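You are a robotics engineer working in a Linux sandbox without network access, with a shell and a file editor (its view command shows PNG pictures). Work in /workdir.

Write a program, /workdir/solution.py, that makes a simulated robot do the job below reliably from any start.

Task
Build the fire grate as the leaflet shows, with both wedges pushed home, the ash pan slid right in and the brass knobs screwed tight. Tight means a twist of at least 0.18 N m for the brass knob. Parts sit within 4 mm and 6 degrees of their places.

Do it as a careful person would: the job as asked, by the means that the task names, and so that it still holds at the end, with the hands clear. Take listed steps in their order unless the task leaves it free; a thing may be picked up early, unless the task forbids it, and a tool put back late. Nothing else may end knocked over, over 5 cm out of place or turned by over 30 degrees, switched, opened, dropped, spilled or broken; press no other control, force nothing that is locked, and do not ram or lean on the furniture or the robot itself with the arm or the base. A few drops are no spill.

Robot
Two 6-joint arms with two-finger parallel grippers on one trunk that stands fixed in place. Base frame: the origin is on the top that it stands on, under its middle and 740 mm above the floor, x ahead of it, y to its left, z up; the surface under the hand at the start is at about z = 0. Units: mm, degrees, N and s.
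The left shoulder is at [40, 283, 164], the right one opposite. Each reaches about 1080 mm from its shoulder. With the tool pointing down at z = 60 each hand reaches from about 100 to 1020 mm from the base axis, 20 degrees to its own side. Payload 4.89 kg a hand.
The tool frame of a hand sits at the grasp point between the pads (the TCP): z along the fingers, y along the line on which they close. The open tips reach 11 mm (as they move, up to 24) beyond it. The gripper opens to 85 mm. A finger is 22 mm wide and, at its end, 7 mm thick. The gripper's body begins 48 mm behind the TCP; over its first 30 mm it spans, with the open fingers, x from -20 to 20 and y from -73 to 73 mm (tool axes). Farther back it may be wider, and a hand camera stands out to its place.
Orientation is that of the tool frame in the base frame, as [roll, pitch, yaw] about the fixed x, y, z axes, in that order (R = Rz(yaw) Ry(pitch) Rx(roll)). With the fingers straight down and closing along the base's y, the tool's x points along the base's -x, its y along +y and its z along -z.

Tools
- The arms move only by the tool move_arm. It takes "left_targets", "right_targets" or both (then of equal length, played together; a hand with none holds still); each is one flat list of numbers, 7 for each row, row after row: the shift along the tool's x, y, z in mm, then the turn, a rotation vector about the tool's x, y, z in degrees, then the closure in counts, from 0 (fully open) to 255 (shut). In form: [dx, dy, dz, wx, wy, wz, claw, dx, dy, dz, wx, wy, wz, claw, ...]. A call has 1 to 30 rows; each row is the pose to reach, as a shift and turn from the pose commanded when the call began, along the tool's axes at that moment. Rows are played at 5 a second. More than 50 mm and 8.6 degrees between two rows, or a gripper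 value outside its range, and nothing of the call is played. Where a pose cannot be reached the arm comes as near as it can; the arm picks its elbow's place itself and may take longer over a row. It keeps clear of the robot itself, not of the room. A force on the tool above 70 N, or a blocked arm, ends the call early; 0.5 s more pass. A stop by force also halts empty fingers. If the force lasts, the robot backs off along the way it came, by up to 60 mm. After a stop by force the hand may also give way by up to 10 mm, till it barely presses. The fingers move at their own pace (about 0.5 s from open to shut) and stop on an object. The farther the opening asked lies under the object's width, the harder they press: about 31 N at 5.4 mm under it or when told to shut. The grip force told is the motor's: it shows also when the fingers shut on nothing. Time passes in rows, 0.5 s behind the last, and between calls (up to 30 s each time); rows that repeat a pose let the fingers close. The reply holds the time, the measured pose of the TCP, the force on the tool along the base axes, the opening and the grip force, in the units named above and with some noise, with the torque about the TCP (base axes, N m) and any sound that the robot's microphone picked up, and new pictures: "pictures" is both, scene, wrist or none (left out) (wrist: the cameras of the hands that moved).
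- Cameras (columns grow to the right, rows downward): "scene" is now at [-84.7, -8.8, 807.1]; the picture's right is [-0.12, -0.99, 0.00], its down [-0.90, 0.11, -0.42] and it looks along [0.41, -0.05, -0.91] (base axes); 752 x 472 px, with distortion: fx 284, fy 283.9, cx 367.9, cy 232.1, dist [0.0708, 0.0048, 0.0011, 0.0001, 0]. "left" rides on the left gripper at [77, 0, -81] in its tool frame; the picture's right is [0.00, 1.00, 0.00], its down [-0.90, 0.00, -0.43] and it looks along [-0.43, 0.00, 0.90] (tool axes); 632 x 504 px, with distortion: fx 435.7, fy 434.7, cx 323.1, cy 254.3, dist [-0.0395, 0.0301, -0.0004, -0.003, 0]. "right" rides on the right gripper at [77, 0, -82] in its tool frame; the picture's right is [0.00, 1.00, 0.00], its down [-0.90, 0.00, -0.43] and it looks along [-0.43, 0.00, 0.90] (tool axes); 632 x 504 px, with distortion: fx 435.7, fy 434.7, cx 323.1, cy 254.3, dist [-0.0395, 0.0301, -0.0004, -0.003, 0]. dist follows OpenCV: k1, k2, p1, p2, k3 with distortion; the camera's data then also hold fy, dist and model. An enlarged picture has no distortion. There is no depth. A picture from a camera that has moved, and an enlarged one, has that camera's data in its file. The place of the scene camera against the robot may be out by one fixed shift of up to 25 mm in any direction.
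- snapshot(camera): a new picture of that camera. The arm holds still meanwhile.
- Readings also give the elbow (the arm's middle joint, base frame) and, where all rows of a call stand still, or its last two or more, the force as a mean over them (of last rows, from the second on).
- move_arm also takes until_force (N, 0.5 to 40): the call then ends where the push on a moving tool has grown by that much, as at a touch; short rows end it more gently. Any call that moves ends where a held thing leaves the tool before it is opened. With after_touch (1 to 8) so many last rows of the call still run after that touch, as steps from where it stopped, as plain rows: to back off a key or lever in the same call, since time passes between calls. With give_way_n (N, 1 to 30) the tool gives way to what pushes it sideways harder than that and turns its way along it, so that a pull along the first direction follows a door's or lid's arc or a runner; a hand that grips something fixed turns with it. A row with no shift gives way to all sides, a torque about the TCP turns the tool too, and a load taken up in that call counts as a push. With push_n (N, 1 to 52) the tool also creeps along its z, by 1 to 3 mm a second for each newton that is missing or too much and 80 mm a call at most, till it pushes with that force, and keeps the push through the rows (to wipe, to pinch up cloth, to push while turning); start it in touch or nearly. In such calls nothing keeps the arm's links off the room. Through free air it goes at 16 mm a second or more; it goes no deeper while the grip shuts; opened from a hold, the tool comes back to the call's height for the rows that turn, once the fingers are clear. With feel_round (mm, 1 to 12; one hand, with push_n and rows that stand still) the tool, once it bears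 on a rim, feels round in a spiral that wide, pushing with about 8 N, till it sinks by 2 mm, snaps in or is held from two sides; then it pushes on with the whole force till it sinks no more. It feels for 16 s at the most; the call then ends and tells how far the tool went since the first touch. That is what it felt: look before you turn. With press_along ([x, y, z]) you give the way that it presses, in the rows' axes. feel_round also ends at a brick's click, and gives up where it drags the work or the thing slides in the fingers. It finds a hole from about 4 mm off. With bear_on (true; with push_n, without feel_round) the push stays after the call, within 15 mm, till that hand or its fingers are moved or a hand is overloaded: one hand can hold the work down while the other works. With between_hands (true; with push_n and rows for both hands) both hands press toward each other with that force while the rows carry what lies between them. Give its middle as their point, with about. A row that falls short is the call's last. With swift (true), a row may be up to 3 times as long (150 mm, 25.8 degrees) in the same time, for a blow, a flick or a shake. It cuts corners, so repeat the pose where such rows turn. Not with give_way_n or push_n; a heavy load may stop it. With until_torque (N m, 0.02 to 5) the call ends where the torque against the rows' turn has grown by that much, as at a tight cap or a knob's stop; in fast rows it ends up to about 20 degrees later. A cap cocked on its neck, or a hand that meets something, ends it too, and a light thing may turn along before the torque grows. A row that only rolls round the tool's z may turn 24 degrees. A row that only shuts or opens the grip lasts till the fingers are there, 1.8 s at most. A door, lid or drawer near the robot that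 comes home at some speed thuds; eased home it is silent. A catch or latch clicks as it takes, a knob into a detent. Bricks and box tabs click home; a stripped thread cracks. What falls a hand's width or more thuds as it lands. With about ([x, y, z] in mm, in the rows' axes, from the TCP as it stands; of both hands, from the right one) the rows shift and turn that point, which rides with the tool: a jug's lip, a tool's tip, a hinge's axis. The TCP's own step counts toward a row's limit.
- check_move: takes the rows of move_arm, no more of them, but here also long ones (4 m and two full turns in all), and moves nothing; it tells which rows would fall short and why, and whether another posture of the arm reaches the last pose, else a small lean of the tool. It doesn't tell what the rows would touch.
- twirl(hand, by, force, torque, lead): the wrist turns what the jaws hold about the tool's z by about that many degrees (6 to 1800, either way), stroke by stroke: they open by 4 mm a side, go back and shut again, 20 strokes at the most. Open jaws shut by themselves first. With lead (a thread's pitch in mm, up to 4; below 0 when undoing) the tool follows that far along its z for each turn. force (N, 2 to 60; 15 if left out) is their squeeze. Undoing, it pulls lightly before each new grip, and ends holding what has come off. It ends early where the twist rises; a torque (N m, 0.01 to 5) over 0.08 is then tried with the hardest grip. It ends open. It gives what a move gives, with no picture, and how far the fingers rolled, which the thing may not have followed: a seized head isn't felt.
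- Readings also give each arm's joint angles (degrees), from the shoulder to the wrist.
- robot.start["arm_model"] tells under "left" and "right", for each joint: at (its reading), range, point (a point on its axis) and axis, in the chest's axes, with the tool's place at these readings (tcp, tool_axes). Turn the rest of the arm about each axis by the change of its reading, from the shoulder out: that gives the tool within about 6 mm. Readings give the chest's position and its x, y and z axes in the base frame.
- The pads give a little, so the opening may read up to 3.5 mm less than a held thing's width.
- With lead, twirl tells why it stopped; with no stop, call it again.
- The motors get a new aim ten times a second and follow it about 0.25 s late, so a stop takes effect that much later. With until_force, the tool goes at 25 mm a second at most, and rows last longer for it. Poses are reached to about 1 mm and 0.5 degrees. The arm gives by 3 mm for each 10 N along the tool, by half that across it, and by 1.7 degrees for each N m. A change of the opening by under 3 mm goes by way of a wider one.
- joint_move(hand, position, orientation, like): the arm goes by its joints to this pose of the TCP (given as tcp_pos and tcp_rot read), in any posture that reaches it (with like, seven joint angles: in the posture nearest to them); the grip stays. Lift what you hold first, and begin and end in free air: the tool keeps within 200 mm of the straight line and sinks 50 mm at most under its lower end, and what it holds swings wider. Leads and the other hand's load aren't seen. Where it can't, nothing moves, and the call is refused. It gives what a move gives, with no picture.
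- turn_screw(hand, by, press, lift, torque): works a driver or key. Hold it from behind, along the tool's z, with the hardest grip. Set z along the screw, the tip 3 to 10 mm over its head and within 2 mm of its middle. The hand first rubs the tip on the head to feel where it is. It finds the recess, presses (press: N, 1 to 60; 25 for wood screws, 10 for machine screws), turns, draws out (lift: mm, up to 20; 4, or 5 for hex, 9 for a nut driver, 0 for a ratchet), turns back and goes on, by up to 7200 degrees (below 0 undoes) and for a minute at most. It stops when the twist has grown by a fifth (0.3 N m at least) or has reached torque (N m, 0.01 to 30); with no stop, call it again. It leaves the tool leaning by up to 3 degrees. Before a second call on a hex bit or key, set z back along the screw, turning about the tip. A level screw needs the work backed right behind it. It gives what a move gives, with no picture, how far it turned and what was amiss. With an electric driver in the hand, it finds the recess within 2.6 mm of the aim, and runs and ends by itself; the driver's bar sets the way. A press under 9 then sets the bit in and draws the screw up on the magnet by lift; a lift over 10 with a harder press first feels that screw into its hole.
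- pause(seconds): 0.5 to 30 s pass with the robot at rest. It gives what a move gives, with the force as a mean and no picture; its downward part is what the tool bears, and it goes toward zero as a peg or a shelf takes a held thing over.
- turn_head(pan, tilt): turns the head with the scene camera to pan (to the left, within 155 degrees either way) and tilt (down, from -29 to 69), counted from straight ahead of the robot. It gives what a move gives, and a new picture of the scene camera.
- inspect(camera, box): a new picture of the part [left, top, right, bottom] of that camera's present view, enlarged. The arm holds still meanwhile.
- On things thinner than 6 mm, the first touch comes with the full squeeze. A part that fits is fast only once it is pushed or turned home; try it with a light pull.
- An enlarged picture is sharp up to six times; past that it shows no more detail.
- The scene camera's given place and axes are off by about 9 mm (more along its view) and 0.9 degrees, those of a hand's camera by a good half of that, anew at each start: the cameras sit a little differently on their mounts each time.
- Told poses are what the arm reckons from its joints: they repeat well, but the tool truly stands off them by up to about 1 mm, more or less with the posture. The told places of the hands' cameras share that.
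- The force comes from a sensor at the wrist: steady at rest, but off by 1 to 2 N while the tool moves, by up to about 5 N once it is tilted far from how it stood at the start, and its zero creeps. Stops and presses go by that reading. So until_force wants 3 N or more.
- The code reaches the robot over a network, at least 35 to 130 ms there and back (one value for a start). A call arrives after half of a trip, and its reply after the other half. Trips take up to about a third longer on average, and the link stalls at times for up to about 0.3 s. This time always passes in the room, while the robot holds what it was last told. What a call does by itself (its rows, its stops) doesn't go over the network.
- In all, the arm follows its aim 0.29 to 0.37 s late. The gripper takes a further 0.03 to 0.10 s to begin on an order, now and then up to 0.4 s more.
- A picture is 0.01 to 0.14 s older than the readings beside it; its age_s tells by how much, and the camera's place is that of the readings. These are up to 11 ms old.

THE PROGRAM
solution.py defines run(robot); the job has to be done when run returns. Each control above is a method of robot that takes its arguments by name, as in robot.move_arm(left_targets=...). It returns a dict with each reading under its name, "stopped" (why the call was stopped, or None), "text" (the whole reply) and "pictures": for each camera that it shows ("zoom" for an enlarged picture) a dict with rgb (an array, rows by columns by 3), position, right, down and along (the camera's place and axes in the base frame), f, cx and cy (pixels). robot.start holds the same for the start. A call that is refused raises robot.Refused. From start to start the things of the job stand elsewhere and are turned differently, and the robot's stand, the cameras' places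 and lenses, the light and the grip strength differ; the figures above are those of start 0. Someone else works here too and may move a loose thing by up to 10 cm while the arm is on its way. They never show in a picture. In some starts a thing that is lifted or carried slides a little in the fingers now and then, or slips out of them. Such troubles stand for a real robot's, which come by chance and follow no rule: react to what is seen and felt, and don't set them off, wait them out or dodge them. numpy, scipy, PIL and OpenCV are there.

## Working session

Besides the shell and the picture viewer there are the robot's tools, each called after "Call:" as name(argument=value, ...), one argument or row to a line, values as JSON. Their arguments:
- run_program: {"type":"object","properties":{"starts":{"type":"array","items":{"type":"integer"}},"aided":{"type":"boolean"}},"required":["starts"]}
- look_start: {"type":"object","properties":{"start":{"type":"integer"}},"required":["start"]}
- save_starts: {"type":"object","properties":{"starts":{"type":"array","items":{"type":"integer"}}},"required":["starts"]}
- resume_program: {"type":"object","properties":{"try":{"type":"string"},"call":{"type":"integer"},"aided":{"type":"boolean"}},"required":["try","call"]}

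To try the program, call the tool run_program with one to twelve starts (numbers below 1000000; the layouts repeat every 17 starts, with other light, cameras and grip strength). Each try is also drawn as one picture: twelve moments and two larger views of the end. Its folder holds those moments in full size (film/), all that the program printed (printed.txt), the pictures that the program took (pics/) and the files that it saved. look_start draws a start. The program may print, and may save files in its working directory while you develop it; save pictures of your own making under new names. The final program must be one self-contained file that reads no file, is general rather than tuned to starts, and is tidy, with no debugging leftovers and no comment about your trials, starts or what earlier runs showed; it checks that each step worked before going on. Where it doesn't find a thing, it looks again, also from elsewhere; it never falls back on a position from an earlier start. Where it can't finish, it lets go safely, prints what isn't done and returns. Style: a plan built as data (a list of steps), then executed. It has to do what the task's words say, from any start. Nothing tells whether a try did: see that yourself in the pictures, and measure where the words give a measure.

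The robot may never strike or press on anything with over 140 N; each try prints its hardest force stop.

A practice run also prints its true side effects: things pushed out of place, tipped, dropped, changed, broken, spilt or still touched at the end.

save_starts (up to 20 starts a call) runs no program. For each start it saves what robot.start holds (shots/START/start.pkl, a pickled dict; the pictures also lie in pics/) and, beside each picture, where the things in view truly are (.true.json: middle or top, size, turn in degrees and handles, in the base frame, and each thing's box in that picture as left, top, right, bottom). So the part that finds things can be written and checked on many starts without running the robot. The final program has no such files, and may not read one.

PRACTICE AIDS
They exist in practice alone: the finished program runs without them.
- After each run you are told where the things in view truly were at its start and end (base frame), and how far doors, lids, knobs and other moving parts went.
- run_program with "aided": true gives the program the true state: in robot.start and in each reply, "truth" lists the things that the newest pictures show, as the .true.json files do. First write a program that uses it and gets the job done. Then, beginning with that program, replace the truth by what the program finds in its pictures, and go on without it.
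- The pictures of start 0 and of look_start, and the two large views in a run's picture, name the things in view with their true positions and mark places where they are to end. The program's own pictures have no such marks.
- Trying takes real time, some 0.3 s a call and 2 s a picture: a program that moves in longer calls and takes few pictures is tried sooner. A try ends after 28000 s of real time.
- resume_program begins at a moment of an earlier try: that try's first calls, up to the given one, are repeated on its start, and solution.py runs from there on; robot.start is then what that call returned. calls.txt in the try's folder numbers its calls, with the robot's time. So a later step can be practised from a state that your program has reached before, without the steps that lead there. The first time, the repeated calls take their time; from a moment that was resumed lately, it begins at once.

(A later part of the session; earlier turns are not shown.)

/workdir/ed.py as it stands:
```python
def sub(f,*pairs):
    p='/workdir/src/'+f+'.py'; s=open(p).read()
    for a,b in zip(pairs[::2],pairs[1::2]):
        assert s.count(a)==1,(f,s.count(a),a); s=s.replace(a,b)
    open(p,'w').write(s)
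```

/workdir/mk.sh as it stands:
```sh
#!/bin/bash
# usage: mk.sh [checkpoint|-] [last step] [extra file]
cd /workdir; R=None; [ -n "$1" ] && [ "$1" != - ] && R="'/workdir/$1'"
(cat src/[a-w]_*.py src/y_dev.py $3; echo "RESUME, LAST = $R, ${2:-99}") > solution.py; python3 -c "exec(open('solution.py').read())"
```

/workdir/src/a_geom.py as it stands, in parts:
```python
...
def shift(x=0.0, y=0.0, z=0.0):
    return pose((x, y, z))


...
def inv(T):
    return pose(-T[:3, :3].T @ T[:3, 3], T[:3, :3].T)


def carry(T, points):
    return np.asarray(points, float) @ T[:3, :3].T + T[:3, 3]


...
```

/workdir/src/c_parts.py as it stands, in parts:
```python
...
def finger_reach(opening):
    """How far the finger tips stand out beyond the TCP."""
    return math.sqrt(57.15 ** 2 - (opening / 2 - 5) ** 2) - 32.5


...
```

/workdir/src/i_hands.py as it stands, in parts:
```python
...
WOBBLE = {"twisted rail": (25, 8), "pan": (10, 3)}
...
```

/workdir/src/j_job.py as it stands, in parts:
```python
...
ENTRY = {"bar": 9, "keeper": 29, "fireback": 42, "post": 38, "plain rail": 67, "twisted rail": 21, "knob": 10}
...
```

View /workdir/v/a.png

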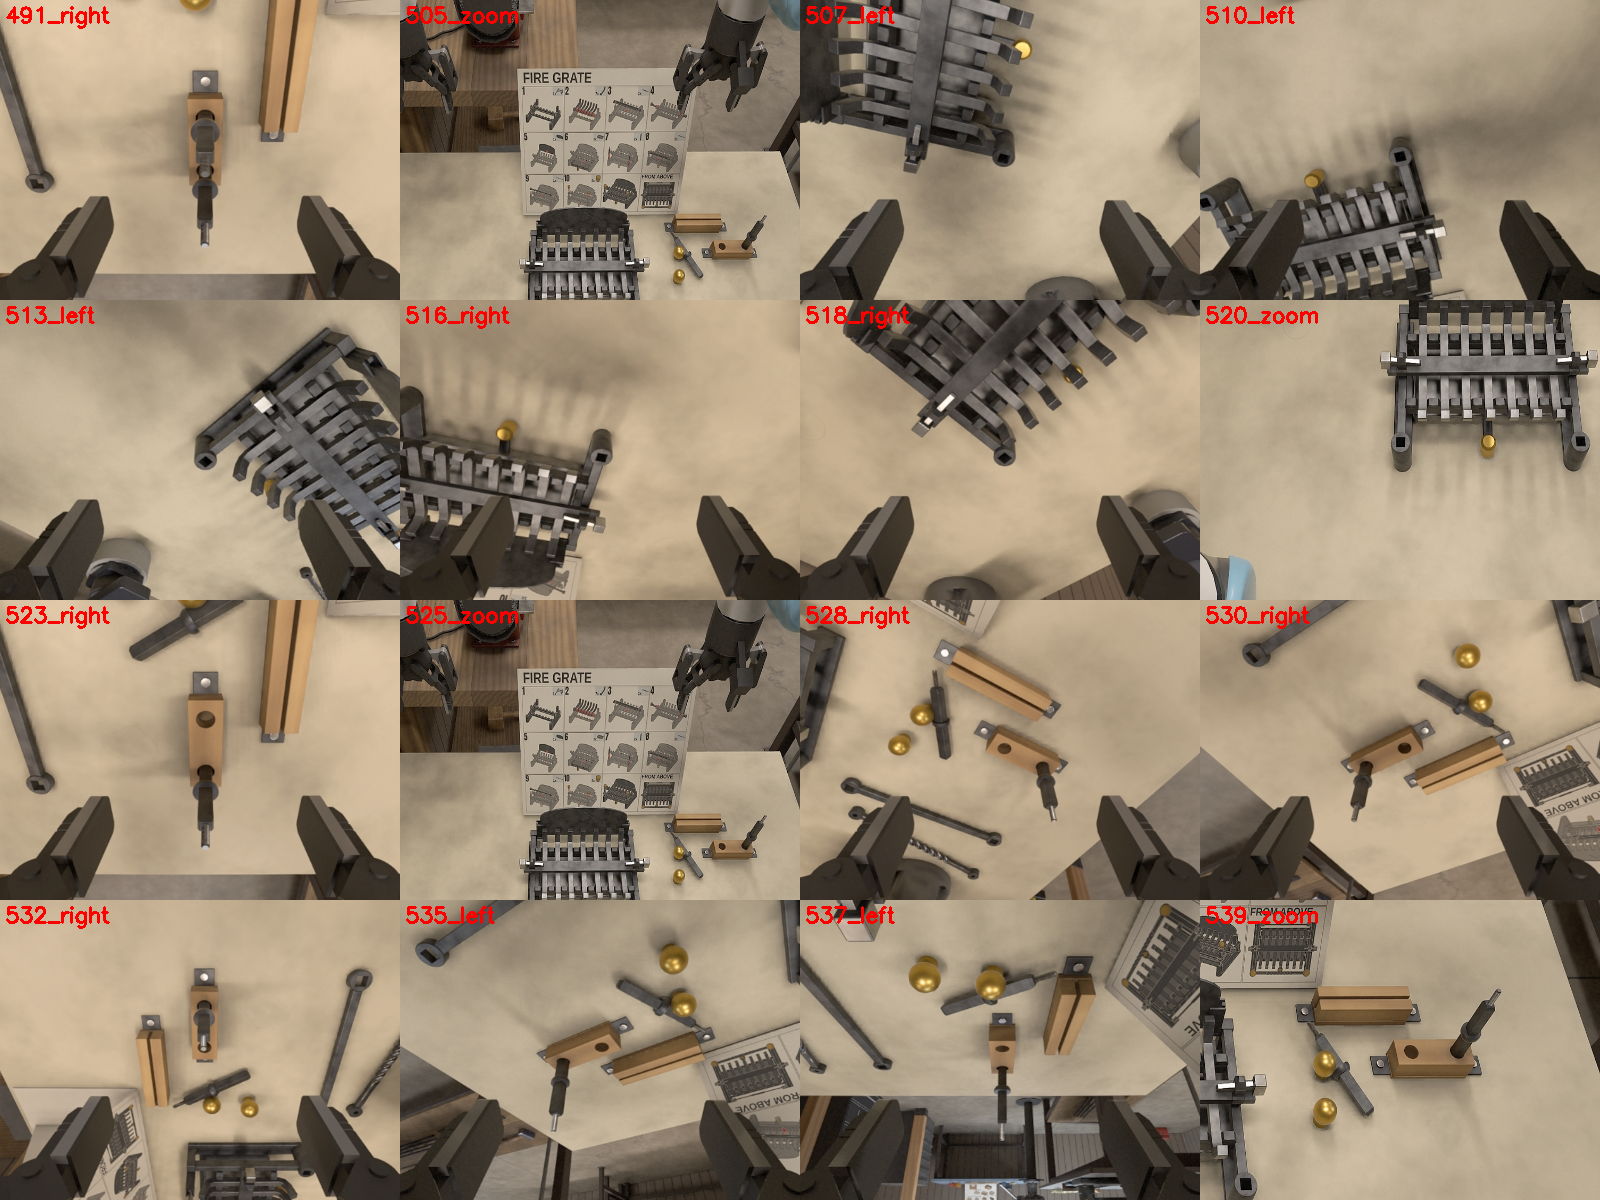

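```bash
cd /workdir && grep -n -i "post" src/[a-h]_*.py | cut -c1-200; grep -n "def finger_reach" -A6 src/*.py; cat src/f_rig.py
```

```text
src/c_parts.py:69:    ("post", [stack((0, 4, 4), (4, 5.8, 5.8), (104.2, 5.8, 5.8), (107.8, 4.3, 4.3)),
src/c_parts.py:77:    ("post holder", holder_solids(48, 30), 3.0),
src/e_find.py:10:CARGO = {"fireback holder": [("fireback", shift(z=8))], "post holder": [("post", shift(x, 0, 4)) for x in (-29, 29)]}
src/f_rig.py:33:class Posture:
src/f_rig.py:70:    def posture(self, T=None):
src/f_rig.py:73:        return Posture(self, self.T if T is None else T, max(self.opening, self.jaws), load)
src/f_rig.py:77:        """Postures to wait in, the best first; the later ones swing the shoulder out of the way."""
src/f_rig.py:80:        return [Posture(self, self.kinematics.from_polar((*place, 0, 90, 0)), OPEN) for place in places]
src/f_rig.py:109:    def clearance(self, posture, other, ignore=(), limit=ROOMY):
src/f_rig.py:110:        """The room in mm around a posture, less the margins; `other` holds the balls of the other arm."""
src/f_rig.py:111:        if posture.q is None:
src/f_rig.py:113:        balls, dots, whole = posture.balls, np.vstack(posture.dots), posture.whole
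src/f_rig.py:115:        room = min(limit, 5 * (np.minimum(posture.q - JOINT_LOW, JOINT_HIGH - posture.q).min() - 2),
src/f_rig.py:120:                   ball_gap(np.r_[posture.dots[0], balls[BALL_LINKS > 4]], inner) - OWN_ARM_MARGIN,
src/f_rig.py:124:                room = min(separation(mine, body, room) for mine in posture.bodies)
src/f_rig.py:135:        other, loose = arm.other.posture().balls, [body for body in self.bodies if body.kind not in SCREENS]
src/f_rig.py:137:        least = min(0.0, self.clearance(arm.posture(poses[0]), other, loose)) - 5
src/f_rig.py:138:        return list(takewhile(lambda T: self.clearance(arm.posture(T), other, loose) > least, poses))[-1]
src/f_rig.py:142:    def headroom(self, posture, other):
src/f_rig.py:143:        """The room around a posture on a path, which keeps the gripper and its load off the table too."""
src/f_rig.py:144:        return min(self.clearance(posture, other), *(body.lowest for body in posture.bodies))
src/f_rig.py:150:            room = self.headroom(arm.posture(arm.kinematics.from_polar(a + (b - a) * done / length)), other)
src/f_rig.py:156:        """A clear path to the goal past a posture of the other arm, or None."""
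src/f_rig.py:157:        first, last = (min(12.0, self.headroom(arm.posture(T), other.whole) - 1.0) for T in (arm.aim, goal))
src/f_rig.py:174:    def stands_clear_of(self, arm, postures):
src/f_rig.py:175:        """The arm's waiting postures that leave room for these postures of the other one."""
src/f_rig.py:177:            if (all(ball_gap(p.whole, stand.whole) > OTHER_ARM_MARGIN + 1 for p in postures)
src/f_rig.py:182:        """Goes through free air to the goal. The other arm first makes way for that and for the later postures."""
src/f_rig.py:184:            for stand in self.stands_clear_of(arm.other, [arm.posture(goal), *later]):
src/f_rig.py:199:        path = self.route(arm, goal, arm.other.posture())
src/f_rig.py:249:        postures = [each.posture() for each in self.arms]
src/f_rig.py:250:        return View(picture, tool, arm.mount if arm else self.head, np.vstack([p.balls for p in postures]),
src/f_rig.py:251:                    [p.gripper for p in postures])
src/f_rig.py:266:    def aim_camera(self, arm, point, bearings, dip, distance, postures=()):
src/f_rig.py:267:        """Points a hand's camera at a point along about one of the bearings, clear of the other arm's postures."""
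src/f_rig.py:268:        present = arm.other.posture()
src/f_rig.py:269:        other = np.vstack([p.whole for p in (present, *postures)])
src/f_rig.py:277:            posture = arm.posture(goal)
src/f_rig.py:279:            if (ball_gap(ray, np.r_[posture.balls, present.balls]) > 10 and self.clearance(posture, other) > 15
src/g_survey.py:8:PARTS = {"fireback": 1, "post": 2, **ON_TABLE}
src/g_survey.py:9:LAID_OUT = {"fireback holder": 1, "post holder": 1, **ON_TABLE}
src/h_plan.py:34:    "post": pinches(11.6, 14, [(0, 0, 88, 0)]) + pinches(11.6, 14, [(0, 0, 88, 0)], ENDWISE),
src/h_plan.py:48:    "post": [Pinch(flat(0, 0, yaw, z), width, 5, cost) for yaw in (0, 90)
src/h_plan.py:56:         **dict.fromkeys(("keeper", "wedge", "post", "plain rail", "twisted rail"), (0, -15, 15, -28, 28))}
src/h_plan.py:57:ROLLING = ("post", "knob")
src/h_plan.py:125:    def room_for(self, arm, postures, part=None):
src/h_plan.py:127:        for posture in postures:
src/h_plan.py:128:            room = self.clearance(posture, arm.other.base, [part], room) if room > 0 else room
src/h_plan.py:150:            taking = [Posture(arm, tool @ shift(z=-back), width + play) for back in (0, 12, 25, 50, APPROACH)]
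src/h_plan.py:157:            lifted = [Posture(arm, T, width, load) for T in lifting(tool, lift)]
src/h_plan.py:168:            placing = [Posture(arm, tools[-1], width + 6), *(Posture(arm, T, width) for T in stepped(tools, 20)),
src/h_plan.py:169:                       Posture(arm, tools[0], width, load), Posture(arm, tools[-1] @ shift(z=-RETREAT), width + 6)]
src/h_plan.py:208:                giving = Posture(giver, T @ hold, width, (part.kind, inv(hold)))
src/h_plan.py:209:                leaving = Posture(giver, T @ hold @ shift(z=-RETREAT), width + 10)
src/h_plan.py:212:                        for p in (Posture(taker, T @ each, grasp.width + 22) for each in approach)):
src/h_plan.py:256:        return any(self.room_for(arm, [Posture(arm, trial.T @ grasp.take, grasp.width + 14)], part) > 4
src/c_parts.py:86:def finger_reach(opening):
src/c_parts.py-87-    """How far the finger tips stand out beyond the TCP."""
src/c_parts.py-88-    return math.sqrt(57.15 ** 2 - (opening / 2 - 5) ** 2) - 32.5
src/c_parts.py-89-
src/c_parts.py-90-
src/c_parts.py-91-@lru_cache(maxsize=None)
src/c_parts.py-92-def gripper_shape(opening):


# ---------------------------------------------------------------------------
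# The robot: readings, clearance, paths and pictures
# ---------------------------------------------------------------------------

ROOMY = 30.0
ROW_MM, ROW_DEGREES, CALL_ROWS = 45.0, 7.8, 22
LINK_MARGIN, THING_MARGIN, BASE_MARGIN, OWN_ARM_MARGIN, OTHER_ARM_MARGIN = 8.0, 16.0, 22.0, 32.0, 28.0


class Trouble(Exception):
    """Something went otherwise than planned."""


def camera_pose(picture):
    u, _, v = np.linalg.svd(np.c_[picture["right"], picture["down"], picture["along"]])
    return pose(picture["position"], u @ v)


def between(A, B, share):
    return A @ twist(share * untwist(inv(A) @ B))


def raised(T, mm):
    return shift(z=mm) @ T


def ball_gap(a, b):
    return (cdist(a[:, :3], b[:, :3]) - a[:, 3:] - b[:, 3]).min()


class Posture:
    """An arm with its tool at T; `load` is a kind of thing and its pose in the tool's axes."""

    def __init__(self, arm, T, opening, load=None):
        self.q = arm.kinematics.joints(T)
        self.gripper = gripper(T, opening)
        self.bodies = [self.gripper] + ([Body(load[0], T @ load[1])] if load else [])
        self.balls = np.full((1, 4), -1e4) if self.q is None else arm.kinematics.balls(self.q, T)

    @cached_property
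    def dots(self):
        """The gripper, and then any load, as balls of no size."""
        return [np.pad(carry(body.T, body.shape.cloud[thinned(len(body.shape.cloud), 200)]), ((0, 0), (0, 1)))
                for body in self.bodies]

    @cached_property
    def whole(self):
        """All that the other arm has to keep off, as balls; it may come nearer to a load than to the hand."""
        balls = self.balls + np.outer(BALL_LINKS == 0, (0, 0, 0, BASE_MARGIN))
        return np.vstack([balls, self.dots[0], *(dots - (0, 0, 0, 12) for dots in self.dots[1:])])


class Arm(Body):
    def __init__(self, hand, start):
        super().__init__("arm", np.eye(4))
        root = np.add(start["chest position"], start["arm_model"][hand]["point"][0])
        self.hand, self.side, self.kinematics = hand, np.sign(root[1]), Kinematics(hand, root)
        self.read(start)
        self.aim, self.jaws, self.held, self.other = self.T, OPEN, None, None
        self.nominal_mount = inv(self.T) @ camera_pose(start["pictures"][hand])
        self.mount = Body("mount", self.nominal_mount)

    def read(self, reply):
        position, angles, self.force, self.opening = (
            np.array(reply[f"{self.hand}_{key}"], float) for key in ("tcp_pos", "tcp_rot", "contact_force", "opening"))
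        self.local = pose(position, Rotation.from_euler("xyz", angles, degrees=True).as_matrix())

    def posture(self, T=None):
        """The arm with its present grip, where it is or at T."""
        load = self.held and (self.held.kind, self.held.local)
        return Posture(self, self.T if T is None else T, max(self.opening, self.jaws), load)

    @cached_property
    def stands(self):
        """Postures to wait in, the best first; the later ones swing the shoulder out of the way."""
        places = ((2, 460, 410), (-25, 460, 410), (2, 330, 640), (30, 330, 640), (60, 330, 560), (-40, 260, 720),
                  (-75, 380, 500), (-110, 380, 500), (100, 260, 720))
        return [Posture(self, self.kinematics.from_polar((*place, 0, 90, 0)), OPEN) for place in places]

    @property
    def base(self):
        return self.stands[0].whole[:FIXED_BALLS]


class Rig:
    def __init__(self, robot):
        self.robot = robot
        self.arms = [Arm(hand, robot.start) for hand in HANDS]
        self.arms[0].other, self.arms[1].other = self.arms[::-1]
        self.head = Body("mount", camera_pose(robot.start["pictures"]["scene"]))
        self.overview = self.view(robot.start["pictures"]["scene"], None)
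        self.bodies = [Body("mast", np.eye(4))]
        self.wall = math.inf

    def call(self, name, **arguments):
        try:
            reply = getattr(self.robot, name)(**arguments)
        except self.robot.Refused as refusal:
            raise Trouble(f"{name} was refused: {refusal}") from refusal
        for arm in self.arms:
            if f"{arm.hand}_tcp_pos" in reply:
                arm.read(reply)
        return reply

    # Clearance

    def clearance(self, posture, other, ignore=(), limit=ROOMY):
        """The room in mm around a posture, less the margins; `other` holds the balls of the other arm."""
        if posture.q is None:
            return -ROOMY
        balls, dots, whole = posture.balls, np.vstack(posture.dots), posture.whole
        moving, inner = balls[BALL_LINKS > 0], balls[BALL_LINKS < 3]
        room = min(limit, 5 * (np.minimum(posture.q - JOINT_LOW, JOINT_HIGH - posture.q).min() - 2),
                   self.wall - (whole[FIXED_BALLS:, 1] + whole[FIXED_BALLS:, 3].clip(0)).max() - LINK_MARGIN,
                   (moving[:, 2] - moving[:, 3]).min() - LINK_MARGIN,
                   ball_gap(dots, balls[BALL_LINKS < 6]) - LINK_MARGIN,
                   ball_gap(dots, inner[FIXED_BALLS:]) - OWN_ARM_MARGIN,
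                   ball_gap(np.r_[posture.dots[0], balls[BALL_LINKS > 4]], inner) - OWN_ARM_MARGIN,
                   ball_gap(whole, other) - OTHER_ARM_MARGIN)
        for body in self.bodies:
            if room > 0 and body not in ignore and body.on not in self.arms:
                room = min(separation(mine, body, room) for mine in posture.bodies)
                near = moving[np.linalg.norm(moving[:, :3] - body.middle, axis=1) < body.shape.radius + 110]
                if len(near):
                    local = carry(inv(body.T), near[:, :3])
                    distance = np.maximum(body.shape.distance(local), np.linalg.norm(
                        (np.abs(local - body.shape.middle) - body.shape.half).clip(0), axis=1))
                    room = min(room, (distance - near[:, 3]).min() - THING_MARGIN)
        return room

    def withdrawn(self, arm, most):
        """The tool's pose once it is drawn back along the fingers as far as the arm has room."""
        other, loose = arm.other.posture().balls, [body for body in self.bodies if body.kind not in SCREENS]
        poses = [arm.aim @ shift(z=-back) for back in range(0, most + 1, 5)]
        least = min(0.0, self.clearance(arm.posture(poses[0]), other, loose)) - 5
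        return list(takewhile(lambda T: self.clearance(arm.posture(T), other, loose) > least, poses))[-1]

    # Paths

    def headroom(self, posture, other):
        """The room around a posture on a path, which keeps the gripper and its load off the table too."""
        return min(self.clearance(posture, other), *(body.lowest for body in posture.bodies))

    def leg_is_clear(self, arm, other, a, b, margin):
        distance, angle = gap(arm.kinematics.from_polar(a), arm.kinematics.from_polar(b))
        length, done = max(distance + 3 * angle, 4 * np.abs(b - a)[[0, 3, 4, 5]].max(), 1.0), 0.0
        while True:
            room = self.headroom(arm.posture(arm.kinematics.from_polar(a + (b - a) * done / length)), other)
            if room < margin or done == length:
                return room >= margin
            done = min(length, done + max(room, 5.0))

    def route(self, arm, goal, other):
        """A clear path to the goal past a posture of the other arm, or None."""
        first, last = (min(12.0, self.headroom(arm.posture(T), other.whole) - 1.0) for T in (arm.aim, goal))
        if last <= -1:
            return None
        a, b = arm.kinematics.polar(arm.aim), arm.kinematics.polar(goal)
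        up, rng = np.eye(6)[2], np.random.default_rng(0)
        hub = np.array([25, 430, 380, 0, 90, (a[5] + b[5]) / 2])
        level = [[a + up * max(0, height - a[2]), b + up * max(0, height - b[2])]
                 for height in (min(a[2], b[2]), *(max(a[2], b[2]) + np.arange(0, 200, 30)))]
        roundabout = [[end + rng.uniform(0, 1, 6) * rng.integers(0, 2, 6) * (hub - end)
                       + rng.normal(size=6) * (8, 50, 40, 0, 0, 25) * n / 100 for end in (a, b)] for n in range(150)]
        for margin, ways in ((22.0, level), (max(2.0, min(first, last)), level + roundabout)):
            for p, q in ways:
                legs = (a, p, first), (p, q, margin), (q, b, last)
                if all(self.leg_is_clear(arm, other.whole, *leg) for leg in legs[::2] + legs[1:2]):
                    return [arm.kinematics.from_polar(c) for leg in legs for c in np.linspace(*leg[:2], 25)]
        return None

    def stands_clear_of(self, arm, postures):
        """The arm's waiting postures that leave room for these postures of the other one."""
        for stand in arm.stands:
            if (all(ball_gap(p.whole, stand.whole) > OTHER_ARM_MARGIN + 1 for p in postures)
                    and self.clearance(stand, arm.other.base) > 5):
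                yield stand

    def travel(self, arm, goal, later=()):
        """Goes through free air to the goal. The other arm first makes way for that and for the later postures."""
        for _ in range(3):
            for stand in self.stands_clear_of(arm.other, [arm.posture(goal), *later]):
                path = self.route(arm, goal, stand)
                if path and self.reach(arm.other, stand.gripper.T):
                    return self.follow(arm, path)
            here, home = (arm.kinematics.polar(T) for T in (arm.aim, arm.stands[0].gripper.T))
            homeward = [(home - here) * share * (1, 1, rise, 1, 1, 0) for share in (0.6, 0.3, 1) for rise in (1, 0.3)]
            outward = [(0, out, up, 0, 0, 0) for up in (50, 20, 0) for out in (50, 25)]
            if not any(self.reach(arm, arm.kinematics.from_polar(here + step)) for step in homeward + outward):
                break
        raise Trouble(f"there is no clear way for the {arm.hand} arm")

    def reach(self, arm, goal):
        """Goes to the goal if the way is clear while the other arm stays. True if it is there."""
        if sum(gap(arm.T, goal)) < 4:
            return True
        path = self.route(arm, goal, arm.other.posture())
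        if path:
            self.follow(arm, path)
        return path is not None

    def park(self, arm):
        if not self.reach(arm, arm.stands[0].gripper.T):
            self.travel(arm, arm.stands[0].gripper.T)

    def follow(self, arm, path, pace=1.0):
        """Plays a path that starts and ends gently, and checks that the arm got there."""
        path = [arm.aim, *path]
        effort = np.cumsum([0] + [max(np.divide(gap(A, B), (ROW_MM, ROW_DEGREES))) + 1e-9
                                  for A, B in zip(path, path[1:])])
        speeds = [1.0]
        while sum(speeds) * pace < effort[-1] or len(speeds) < 2:
            speeds = [min(1.0, 0.4 * (i + 1), 0.3 * (len(speeds) - i + 1)) for i in range(len(speeds) + 1)]
        marks = np.interp(np.cumsum(speeds[:-1]) / sum(speeds) * effort[-1], effort, np.arange(len(path)))
        rows = [between(path[int(m)], path[int(m) + 1], m % 1) for m in marks] + [path[-1]] * 2
        for chunk in np.array_split(rows, math.ceil(len(rows) / CALL_ROWS)):
            stopped = self.play(arm, chunk)["stopped"]
            distance, angle = gap(arm.T, chunk[-1])
            if stopped or distance > 8 or angle > 3:
                raise Trouble(f"the {arm.hand} arm ended {distance:.0f} mm short ({stopped or 'no stop was told'})")

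    def play(self, arm, poses, **options):
        rows = [float(v) for T in poses for v in (*untwist(inv(arm.aim) @ T), round(255 * (1 - arm.jaws / OPEN)))]
        far = gap(arm.aim, poses[-1])[0] > 120
        reply = self.call("move_arm", **{f"{arm.hand}_targets": rows}, **options)
        unsure = far or reply["stopped"] or "push_n" in options or gap(arm.T, poses[-1])[0] > 3
        arm.aim = arm.T if unsure else between(poses[-1], arm.T, 0.4)
        return reply

    def touch(self, arm, goal, force, step=3.0):
        """Moves straight toward the goal until the push grows by the force. True if it did."""
        distance, angle = gap(arm.aim, goal)
        count = int(np.clip(max(distance / step, angle / 5), 1, 28)) + 1
        poses = [between(arm.aim, goal, (i + 1) / count) for i in range(count)]
        return bool(self.play(arm, poses, until_force=force)["stopped"])

    def set_jaws(self, arm, opening):
        arm.jaws = min(opening, OPEN)
        self.play(arm, [arm.aim] * 2)

    # Pictures

    def view(self, picture, arm):
        tool = np.eye(4)
        if arm:
            tool = pose(arm.T[:3, 3], (camera_pose(picture) @ inv(arm.nominal_mount))[:3, :3])
        postures = [each.posture() for each in self.arms]
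        return View(picture, tool, arm.mount if arm else self.head, np.vstack([p.balls for p in postures]),
                    [p.gripper for p in postures])

    def snap(self, arm):
        return self.view(self.call("snapshot", camera=arm.hand)["pictures"][arm.hand], arm)

    def zoom(self, point, width, arm=None):
        """An enlarged picture, from the head or a hand, that is about `width` mm wide at the point."""
        camera, T = (arm.hand, arm.T @ arm.mount.T) if arm else ("scene", self.head.T)
        lens = self.robot.start["pictures"][camera]
        size, local = np.array(lens["rgb"].shape[1::-1]), carry(inv(T), point)
        half = size / 2 * np.clip(width * lens["f"] / np.linalg.norm(local) / size[0], 1 / 6, 1)
        centre = np.clip(lens["f"] * local[:2] / local[2] + (lens["cx"], lens["cy"]), half, size - half)
        frame = [int(v) for v in (*(centre - half), *(centre + half))]
        return self.view(self.call("inspect", camera=camera, box=frame)["pictures"]["zoom"], arm)

    def aim_camera(self, arm, point, bearings, dip, distance, postures=()):
        """Points a hand's camera at a point along about one of the bearings, clear of the other arm's postures."""
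        present = arm.other.posture()
        other = np.vstack([p.whole for p in (present, *postures)])
        screens = [body for body in self.bodies if body.kind in SCREENS]
        choices = sorted(product(range(-90, 91, 15), (0, -15, 15, -30), (1, 0.8, 1.25), bearings),
                         key=lambda c: abs(c[0]) + 2 * abs(c[1]) + 100 * abs(c[2] - 1))
        for swerve, lean, scale, bearing in choices:
            camera = (pose(point) @ turn(Z, bearing + swerve + 90) @ turn(X, 90 + max(20, dip + lean))
                      @ shift(z=-distance * scale))
            goal = camera @ inv(arm.nominal_mount)
            posture = arm.posture(goal)
            ray = np.pad(np.linspace(point, camera[:3, 3], 20)[2:-2], ((0, 0), (0, 1)))
            if (ball_gap(ray, np.r_[posture.balls, present.balls]) > 10 and self.clearance(posture, other) > 15
                    and all(body.shape.nearest(carry(inv(body.T), ray[:, :3]), 10) >= 10 for body in screens)
                    and self.reach(arm, goal)):
                return True
        return False

    def look_at(self, arm, point, bearing, dip=65, distance=400):
        """A picture of a point from about the given direction, or None if the hand has no such view."""
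        return self.snap(arm) if self.aim_camera(arm, point, [bearing], dip, distance) else None
```

```bash
cd /workdir && cat src/h_plan.py
```

```text
# ---------------------------------------------------------------------------
# Choosing a hand and a grasp
# ---------------------------------------------------------------------------

# A place to pinch a part: the fingers close along the y of `at`, and their tips go `depth` beyond it.
# The hand may be turned about that y by up to `swing`.
Pinch = namedtuple("Pinch", "at width depth cost swing", defaults=[180])
# `take` and `hold` are the tool's pose in the part's axes before and after the fingers have closed.
Grasp = namedtuple("Grasp", "take hold width steady cost")
# The poses of a part on its way to somewhere, the first of them in free air. A narrow way needs a steady grasp.
Way = namedtuple("Way", "poses cost narrow", defaults=[True])
Move = namedtuple("Move", "part arm grasp opening lift way cost")

ENDWISE, EDGEWISE = turn(Z, 90), turn(X, 90)


def pinches(width, depth, places, facing=np.eye(4)):
    return [Pinch(shift(x, y, z) @ facing, width, depth, cost) for x, y, z, cost in places]


def along(offsets, z, per_mm, cost=0.0):
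    return [(x, 0, z, cost + per_mm * abs(x)) for x in sorted({s * x for x in offsets for s in (-1, 1)})]


PINCHES = {
    "bar": (pinches(11.8, 6, along((0, 12, 23, 34, 45), 10, 0.03)) + pinches(11.8, 12, along((71,), 30, 0.07))
            + pinches(11.8, 1, along((0, 23), 10, 0.03, 1.5))),
    "keeper": pinches(22.6, 4, along((0, 15.5, 31, 46.5), 4, 0.08)),
    "wedge": pinches(13.4, 6, [(-2, 0, 9, 0)]),
    "fireback": pinches(5, 10, along((0, 20), 64, 0.08)) + pinches(5, 0, along((0, 20), 64, 0.08, 1.5)),
    "pan": pinches(14, 10, [(0, -73.3, 14, 0)], ENDWISE),
    "post": pinches(11.6, 14, [(0, 0, 88, 0)]) + pinches(11.6, 14, [(0, 0, 88, 0)], ENDWISE),
    "plain rail": pinches(11.4, 5, along((0, 15.5, 46.5), 6, 0.08)),
    "twisted rail": pinches(11, 3, along((0, 15, 30), 3, 0.08)),
    "knob": [Pinch(flat(0, 0, yaw, 20.4), 28, depth, cost)
             for yaw in range(0, 180, 30) for depth, cost in ((12, 0), (7, 2))],
}
# Pinches that only serve to get a part out of an awkward place or pose.
MAKESHIFTS = {
    "bar": (pinches(14.6, 5, along((33, 45), 7.3, 0.05), EDGEWISE)
            + pinches(9.6, 5, along((0, 14), 9.8, 0, 2), EDGEWISE)),
    "keeper": pinches(22.6, 4, along((75, 100), 4, 0.08)) + pinches(8, 8, along((0, 35), 4, 0), EDGEWISE),
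    "wedge": pinches(5.2, 4, [(30, 0, 4.5, 1)]) + pinches(10.7, 4, [(30, 0, 5.3, 1)], EDGEWISE),
    "fireback": pinches(77, 4, along((99,), 38.4, 0), EDGEWISE),
    "pan": [Pinch(shift(0, 58.9, 19), 3, 10, 2, swing=45)],
    "post": [Pinch(flat(0, 0, yaw, z), width, 5, cost) for yaw in (0, 90)
             for z, width, cost in ((40, 11.6, 1), (75, 11.6, 1), (14, 11.6, 3), (121, 5.8, 4))],
    "plain rail": pinches(11.4, 5, along((77.5, 95), 6, 0.08)) + pinches(10.5, 5, along((0, 35), 5.8, 0), EDGEWISE),
    "twisted rail": pinches(8.2, 6, along((73, 95), 6, 0.05)) + pinches(11, 6, along((0, 30), 6, 0), EDGEWISE),
    "knob": [Pinch(flat(0, 0, yaw, -4), 17.8, 7, 0) for yaw in range(0, 180, 30)],
}
PITCHES = sorted(range(-165, 181, 15), key=abs)
ROLLS = {"bar": (0, -10, 10, -20, 20),
         **dict.fromkeys(("keeper", "wedge", "post", "plain rail", "twisted rail"), (0, -15, 15, -28, 28))}
ROLLING = ("post", "knob")
HELD_SQUARELY = ("knob", "twisted rail")
PAD = 11.0
APPROACH, RETREAT, ELBOW_ROOM = 75, 80, 50
# How far a part is lifted straight up, and then back along the fingers.
LIFTS = ((30, 30), (30, 10), (85, 10), (18, 10), (8, 5))
BASE_ROOM = 116


def squaring(part):
    """The turn about its own axis that closing fingers give to a part that can roll."""
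    return turn(Z, heading(part.T[2]) if part.kind in ROLLING and abs(part.T[2, 2]) < 0.9 else 0)


def grasps(part):
    """The ways to take hold of a part as it lies, the best first."""
    spin = squaring(part)
    T, found, proper = part.T @ spin, [], PINCHES[part.kind]
    for (index, pinch), pitch, roll in product(enumerate(proper + MAKESHIFTS.get(part.kind, [])), PITCHES,
                                               ROLLS.get(part.kind, (0,))):
        square = pinch.at @ turn(Y, pitch)
        slope, cant, upright, height = (T @ square)[2]
        lean = math.degrees(math.acos(np.clip(upright, -1, 1)))
        if lean < 50 and abs(pitch) <= pinch.swing:
            height -= 1.5 + (pinch.width / 2 + 11) * abs(cant + math.sin(math.radians(roll)))
            edge = PAD * (np.clip(height / (pinch.depth * upright + PAD * abs(slope)), 0.2, 1) if lean > 25 else 1)
            depth = min(pinch.depth, (height - edge * abs(slope)) / upright)
            cost = pinch.cost + 0.05 * lean + 0.25 * abs(roll) + 0.3 * (pinch.depth - depth) - 2 * min(depth, 0)
            steady = index < len(proper) and (roll == 0 or part.kind == "bar")
            steady &= pitch == 0 or part.kind not in HELD_SQUARELY
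            for flip in (0, 180) if depth > -2 else ():
                tool = flat(np.sign(slope) * (PAD - edge), 0, flip, finger_reach(pinch.width) - depth) @ DOWN
                found.append(Grasp(spin @ square @ turn(X, roll) @ tool, square @ tool, pinch.width, steady, cost))
    return sorted(found, key=lambda grasp: grasp.cost)


def second_grasps(kind, hold, width):
    """The good grasps that are left for the other hand while one holds a part."""
    fingers = gripper(hold, width + 10)
    for grasp in free_grasps(kind):
        if -0.8 < hold[:3, 2] @ grasp.take[:3, 2] < 0.5 and all(
                separation(gripper(grasp.take @ shift(z=-back), grasp.width + play), fingers, 5) > 4.5
                for back, play in ((0, 0), (0, 22), (25, 22), (APPROACH, 22))):
            yield grasp


@lru_cache(maxsize=None)
def free_grasps(kind):
    """The grasps with which a hand takes a part over; the pan's wall serves when the pan has to be turned upright."""
    aloft = Body(kind, shift(z=100))
    return [grasp for grasp in grasps(aloft) if (grasp.cost < 2.4 if grasp.steady else kind == "pan")]


def lifting(tool, lift):
    return [pose(offset) @ tool for offset in lift]


def stepped(poses, step):
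    """The poses, with others between them at about the given spacing."""
    shares = [np.arange(0, 1, step / (gap(A, B)[0] + 1)) for A, B in zip(poses, poses[1:])]
    return [between(A, B, share) for A, B, each in zip(poses, poses[1:], shares) for share in each] + [poses[-1]]


class Planner(Bench):
    def __init__(self, robot):
        super().__init__(robot)
        self.failed = []

    def room_for(self, arm, postures, part=None):
        room = 10.0
        for posture in postures:
            room = self.clearance(posture, arm.other.base, [part], room) if room > 0 else room
        return room

    def lifts(self, part, tool):
        """Series of shifts that bring a part up; one that lies by an arm's base is first drawn out from there."""
        offsets = np.vstack([(carry(part.T, part.shape.cloud) - arm.kinematics.root) * (1, 1, 0) for arm in self.arms])
        nearest = offsets[np.linalg.norm(offsets, axis=1).argmin()]
        out = BASE_ROOM * unit(nearest) - nearest
        sidelong = [(up * Z, up * Z + out, 45 * Z + out) for up in (12, 24) if out @ nearest > 0]
        return sidelong + [(up * Z, up * Z - back * tool[:3, 2]) for up, back in LIFTS]

    def weigh(self, part, arm, grasp, ways):
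        """The best move with this hand and grasp, or None. Without any ways, the part is only lifted."""
        tool, width, load = part.T @ grasp.take, grasp.width, (part.kind, inv(grasp.hold))
        if not grasp.steady and any(way.narrow for way in ways):
            return None
        failures = [gap(T, tool) for other, T in self.failed if other is arm]
        if arm.kinematics.joints(tool) is None or sum(distance < 60 for distance, _ in failures) > 1:
            return None
        if separation(gripper(part.T @ grasp.hold, width + 2), part, 1) < 0:
            return None
        for play in (22, 14, 9, 5):
            taking = [Posture(arm, tool @ shift(z=-back), width + play) for back in (0, 12, 25, 50, APPROACH)]
            room = self.room_for(arm, taking, part)
            if room > play / 4:
                break
        if room < 0.7 or separation(taking[0].gripper, part, 1) < 0:
            return None
        for lift in self.lifts(part, tool):
            lifted = [Posture(arm, T, width, load) for T in lifting(tool, lift)]
            if self.room_for(arm, lifted[1:], part) > 4:
                break
        else:
            return None
        cost = grasp.cost + 2 / room + 5 / play + 3 * sum(sum(failure) < 25 for failure in failures)
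        move, best = Move(part, arm, grasp, min(OPEN, width + play), lift, None, cost), None
        for way in ways or [Way([lifted[-1].bodies[1].T], 0)]:
            tools = [P @ grasp.hold for P in way.poses]
            if best and best.cost < cost + way.cost + 0.5 or any(arm.kinematics.joints(T) is None for T in tools):
                continue
            placing = [Posture(arm, tools[-1], width + 6), *(Posture(arm, T, width) for T in stepped(tools, 20)),
                       Posture(arm, tools[0], width, load), Posture(arm, tools[-1] @ shift(z=-RETREAT), width + 6)]
            room = min(self.room_for(arm, placing, part), 8 * placing[0].gripper.lowest, 8 * taking[0].gripper.lowest)
            stand = room > 0.7 and next(self.stands_clear_of(arm.other, taking + lifted), None)
            if stand and any(self.stands_clear_of(arm.other, placing)):
                stretch = sum(max(0, 50 - p.q[2]) + 3 * max(0, p.q[0] - 50) for p in (taking[0], placing[0]))
                total = (cost + way.cost + 2 / room + 0.05 * stretch + 0.002 * abs(taking[0].q[5] - placing[0].q[5])
                         + 0.004 * (taking[0].q[0] + placing[0].q[0]) + (stand is not arm.other.stands[0]))
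                if best is None or total < best.cost:
                    best = move._replace(way=way, cost=total)
        return best

    def choose(self, parts, ways):
        """The best move that brings one of the parts along one of the ways, or None."""
        best = None
        for part in parts:
            for grasp, arm in product(grasps(part), self.arms):
                if best and best.cost < grasp.cost + 1.5:
                    break
                move = self.weigh(part, arm, grasp, ways)
                if move and (best is None or move.cost < best.cost):
                    best = move
        return best

    # Passing a part from hand to hand

    def meeting_poses(self, giver, hold, take):
        """Poses for a part at which both hands point about equally far down, preferably not over the frame."""
        up, sideways = -unit(hold[:3, 2] + take[:3, 2]), giver.side * unit(take[:3, 2] - hold[:3, 2])
        axes = pose((hold[:3, 3] + take[:3, 3]) / 2, np.c_[np.cross(sideways, up), sideways, up])
        spots = sorted(product((300, 400, 500), (-260, -130, 0, 130, 260), (0, -30, 30), (130, 230)),
                       key=lambda s: s[3] + abs(s[2]) - min(250, math.dist(s[:2], self.frame.middle[:2])))
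        return [flat(*spot) @ inv(axes) for spot in spots]

    def meeting(self, part, giver, hold, width, ways):
        """Where a hand can hold out a part, and the other hand's move from there; or None."""
        taker, found, before = giver.other, None, (part.local, part.on)
        for grasp in takewhile(lambda _: not found, second_grasps(part.kind, hold, width)):
            approach = [grasp.take @ shift(z=-back) for back in (0, 25, APPROACH, 2 * APPROACH)]
            for T in self.meeting_poses(giver, hold, grasp.take):
                giving = Posture(giver, T @ hold, width, (part.kind, inv(hold)))
                leaving = Posture(giver, T @ hold @ shift(z=-RETREAT), width + 10)
                if min(self.clearance(p, taker.base, [part]) for p in (giving, leaving)) > 15 and all(
                        self.clearance(p, giving.balls, [part]) > 10 and self.clearance(giving, p.balls, [part]) > 10
                        for p in (Posture(taker, T @ each, grasp.width + 22) for each in approach)):
                    part.put(T)
                    move = self.weigh(part, taker, grasp, ways)
                    found = move and (T, move)
                    break
        part.local, part.on = before
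        return found

    def choose_giver(self, parts, ways):
        """A move that lifts one of the parts so that the other hand can take it along one of the ways, or None."""
        for part in parts:
            moves = (self.weigh(part, arm, grasp, []) for grasp in grasps(part)
                     if any(second_grasps(part.kind, grasp.hold, grasp.width)) for arm in self.arms)
            for move in sorted(islice(filter(None, moves), 24), key=lambda move: move.cost):
                if self.meeting(part, move.arm, move.grasp.hold, move.grasp.width, ways):
                    return move
        return None

    # Setting a part aside

    def free_spots(self, part, shunned=(), upright=True):
        """Ways to set a part down on the bare table, within easy reach; upright, or else as it lies."""
        rest = (np.eye(4) if upright else pose(R=part.T[:3, :3]) @ squaring(part)) @ pose(-part.shape.middle)
        rest = raised(rest, -Body(part.kind, rest).lowest)
        berths = {**{body: 20 for body in self.bodies if body is not part}, **dict.fromkeys(shunned, ELBOW_ROOM)}
        spots = sorted(product(range(170, 640, 35), range(-490, 491, 35)),
                       key=lambda p: math.hypot(p[0] - 380, 0.6 * p[1]) + 0.3 * math.dist(p, part.middle[:2]))
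        ways, taken = [], []
        for spot, yaw in product(spots, (0, 90, 45, 135)):
            trial = Body(part.kind, flat(*spot, yaw) @ rest)
            corners = carry(inv(self.table.T) @ trial.T, trial.shape.corners)
            if (len(taken) < 14 and all(math.dist(spot, other) > 90 or yaw != turned for other, turned in taken)
                    and np.all(np.abs(corners[:, :2]) < self.table.shape.half[:2] - 40)
                    and all(separation(trial, other, mm) >= mm for other, mm in berths.items())
                    and self.handy(trial, part)):
                taken.append((spot, yaw))
                for T in (trial.T, flat(*spot, yaw + 180) @ rest):
                    ways.append(Way([raised(T, 60), raised(T, 20), T], 0.1 * len(taken), narrow=False))
        if not ways:
            raise Trouble(f"there is no free spot for the {part.kind}")
        return ways

    def handy(self, trial, part):
        """Whether a hand could take the part by its best grasp, if it lay as `trial` does."""
        return any(self.room_for(arm, [Posture(arm, trial.T @ grasp.take, grasp.width + 14)], part) > 4
                   for grasp in grasps(trial)[:2] for arm in self.arms)
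```

```bash
cd /workdir && sed -n 66,72p src/c_parts.py && python3 - <<'E'
from ed import sub
sub('i_hands','''TOPPLING = ("post", "fireback")
''','''TOPPLING = ("post", "fireback")
POST_SHOULDER = 108


def allow_for_thread(arm):
    """A narrow opening tells that a post has slid on until the fingers have it by its thread."""
    part = arm.held
    if part.kind == "post" and arm.opening < 8.5:
        tips = carry(inv(part.local), finger_reach(arm.opening) * Z)
        part.local = part.local @ shift(z=min(0, tips[2] - POST_SHOULDER))
''')
sub('i_hands','''        part, fits, (roll, yaw) = arm.held, [], WOBBLE.get(arm.held.kind, (0, 0))
''','''        allow_for_thread(arm)
        part, fits, (roll, yaw) = arm.held, [], WOBBLE.get(arm.held.kind, (0, 0))
''')
sub('j_job','''        heights = ENTRY[step.kind] + 22, ENTRY[step.kind] + 5, 0
''','''        heights = ENTRY[step.kind] + (42 if step.kind == "post" else 22), ENTRY[step.kind] + 5, 0
''')
sub('j_job','WEDGE_BITE = 2.6','WEDGE_BITE = 2.4')
E
./mk.sh runs/030_start130/ckx491.pkl 16; cat simall.sh; nproc; free -g
```

```text
    ("fireback", fireback_solids(), 3.0),
    ("pan", pan_solids(), 4.0),
    ("pan floor", [box(-103, 103, -57, 57, 2.4, 2.5)], 4.0),
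    ("post", [stack((0, 4, 4), (4, 5.8, 5.8), (104.2, 5.8, 5.8), (107.8, 4.3, 4.3)),
              lathe((54, 9), (58, 11.3), (61.8, 11.4)), lathe((107, 2.9), (128, 2.9), (129, 2.1), sides=16)], 2.0),
    ("plain rail", both_sides(moved(eye(13, 6.8, 4, 0, 12), SIDE)) + [box(-111, 111, -5.7, 5.7, 0.5, 11)], 3.0),
    ("twisted rail", twisted_rail_solids(), 3.0),
#!/bin/bash
cd /workdir; (OMP_NUM_THREADS=1 python3 sim.py $(head -8 layouts.txt) > v/l1.txt 2>&1 &  OMP_NUM_THREADS=1 python3 sim.py $(tail -9 layouts.txt) > v/l2.txt 2>&1; wait); cat v/l1.txt v/l2.txt
2
               total        used        free      shared  buff/cache   available
Mem:               3           0           3           0           0           3
Swap:              0           0           0
```

Call:
resume_program(
  try="030_start130",
  call=446,
)

```text
start 130: the program ran to its end; ended at 1000 s after 46 calls; force stops 0; side effects: none; picture: runs/035_start130/film.png
truly, at the start (base frame, mm): grate frame middle [370.0, -49.0, 44.0], turned -90.0 degrees; grate bar middle [298.0, 253.0, 20.0], turned 175.0 degrees; grate bar middle [380.0, 478.0, 20.0], turned 20.0 degrees; grate bar middle [301.0, 293.0, 20.0], turned 1.0 degrees; grate bar middle [144.0, 41.0, 20.0], turned -60.0 degrees; grate bar middle [287.0, 158.0, 20.0], turned 0.0 degrees; grate bar middle [228.0, 366.0, 20.0], turned 23.0 degrees; grate bar middle [225.0, 43.0, 20.0], turned -96.0 degrees; flat keeper middle [306.0, -374.0, 4.0], turned -89.0 degrees; bright wedge middle [389.0, -219.0, 9.0], turned -156.0 degrees; front post middle [445.0, -406.0, 69.0], turned -90.0 degrees; bright wedge middle [390.0, -379.0, 9.0], turned -95.0 degrees; front post middle [445.0, -464.0, 69.0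], turned -90.0 degrees; plain rail middle [260.0, -370.0, 6.0], turned -90.0 degrees; twisted rail middle [178.0, -389.0, 6.0], turned -103.0 degrees; arched fireback middle [515.0, -360.0, 54.0], turned -90.0 degrees
truly, at the end (base frame, mm): grate frame middle [370.0, -49.0, 44.0], turned -90.0 degrees; grate bar middle [376.0, -49.0, 63.0], turned 0.0 degrees; grate bar middle [376.0, -81.0, 63.0], turned 0.0 degrees; grate bar middle [375.0, 43.0, 63.0], turned 0.0 degrees; grate bar middle [376.0, -112.0, 63.0], turned 0.0 degrees; grate bar middle [376.0, -143.0, 63.0], turned 0.0 degrees; grate bar middle [375.0, -18.0, 63.0], turned 0.0 degrees; grate bar middle [375.0, 12.0, 63.0], turned 0.0 degrees; flat keeper middle [375.0, -49.0, 62.0], turned -90.0 degrees; bright wedge middle [375.0, 73.0, 75.0], turned 90.0 degrees; front post middle [278.0, 73.0, 83.0], turned 0.0 degrees; bright wedge middle [376.0, -173.0, 75.0], turned -90.0 degrees; front post middle [445.0, -464.0, 69.0], turned -90.0 degrees; plain rail middle [260.0, -370.0, 6.0], turned -90.0 degrees; twisted rail middle [178.0, -389.0, 6.0], turned -103.0 degrees; arched fireback middle [468.0, -50.0, 86.0], turned -90.0 degrees
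```

```bash
cd /workdir && grep -v '^\s*$' runs/035_start130/printed.txt | cut -c1-240 | head -30; ./mk.sh; time ./simall.sh 2>&1 | cut -c1-200 | tail -24
```

```text
     grip 450 [0.81, 0.7] [ 0.3 -0.8 -0.   0.1  0.8 -0.1]
      [452] stopped in row 13 (right hand): touch
   leaflet 0.62 6
CK 15 left post call 471 t 960.2 cpu 4
   move post [ 444. -406.    4.] right at [ 0.   0.  98.6] z [ 0.  0. -1.] open 33.6 cost 1.1
     look 473 0.84 [-1.  -0.4  0.   0.   0.  -1.9]
     down 475 [ 0.2  0.2 -0.6 -0.1  0.2  0.3] F [ 0.1 -0.2  0.1] M [ 4. -1.  2.] w 33.6
     lifted 477 F [ 0.  -0.4 -2.3] M [ 7. -3. -1.] w 12.0
     frame [ 1.   0.2  0.1 -0.  -0.   0. ] [0.87, 0.89, 0.86] [ 0.6 -0.4  0. ] [-0.2 -0.1  0.5]
     grip 482 [0.79, 0.8] [-0.5  0.   1.7  0.3  0.6  0.1]
      [485] stopped in row 10 (right hand): touch
     in 485 [-0.6  0.2 -1.2 -0.2 -0.1  0.1] F [-0.2  0.2  0.7] M [ 9. -5.  0.] w 12.0
     frame [-0.3 -0.1  0.  -0.  -0.  -0. ] [0.87, 0.91, 0.92] [ 0.5 -0.3  0. ] [-0.4 -0.2  0.2]
     seat 491 [0.83, 0.89] [-0.1  0.3  0.   0.   0.  89.9]
left post: 0.3 mm from its place
CK 16 right post call 492 t 999.5 cpu 5
undone ['right post', 'plain rail', 'twisted rail']
bar 1: 0.0 mm from its place
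bar 7: 0.0 mm from its place
bar 2: 0.0 mm from its place
bar 6: 0.0 mm from its place
bar 3: 0.0 mm from its place
bar 5: 0.0 mm from its place
bar 4: 0.0 mm from its place
keeper: 0.0 mm from its place
left wedge in: 0.0 mm from its place
left wedge home: 0.0 mm from its place
right wedge in: 0.0 mm from its place
right wedge home: 0.0 mm from its place
fireback: 0.0 mm from its place
ash pan in: 47.0 mm from its place
ash pan home: 0.0 mm from its place
left post: 0.0 mm from its place
right post: 0.0 mm from its place
plain rail: 0.0 mm from its place
twisted rail: 0.0 mm from its place
left knob in: 0.0 mm from its place
left knob home: 0.0 mm from its place
right knob in: 0.0 mm from its place
right knob home: 0.0 mm from its place
019_start16 36s rows 2919 baL2 baL2 baL1 baL2 baL2 baL2 baL2 keR4 weR1 weL1 weR1 weR1 fiR1 paL1 poR2 poR1 plR7 twL5 knL1 knL1 knR1 knL1
real	7m5.307s
user	13m41.981s
sys	0m0.227s
```

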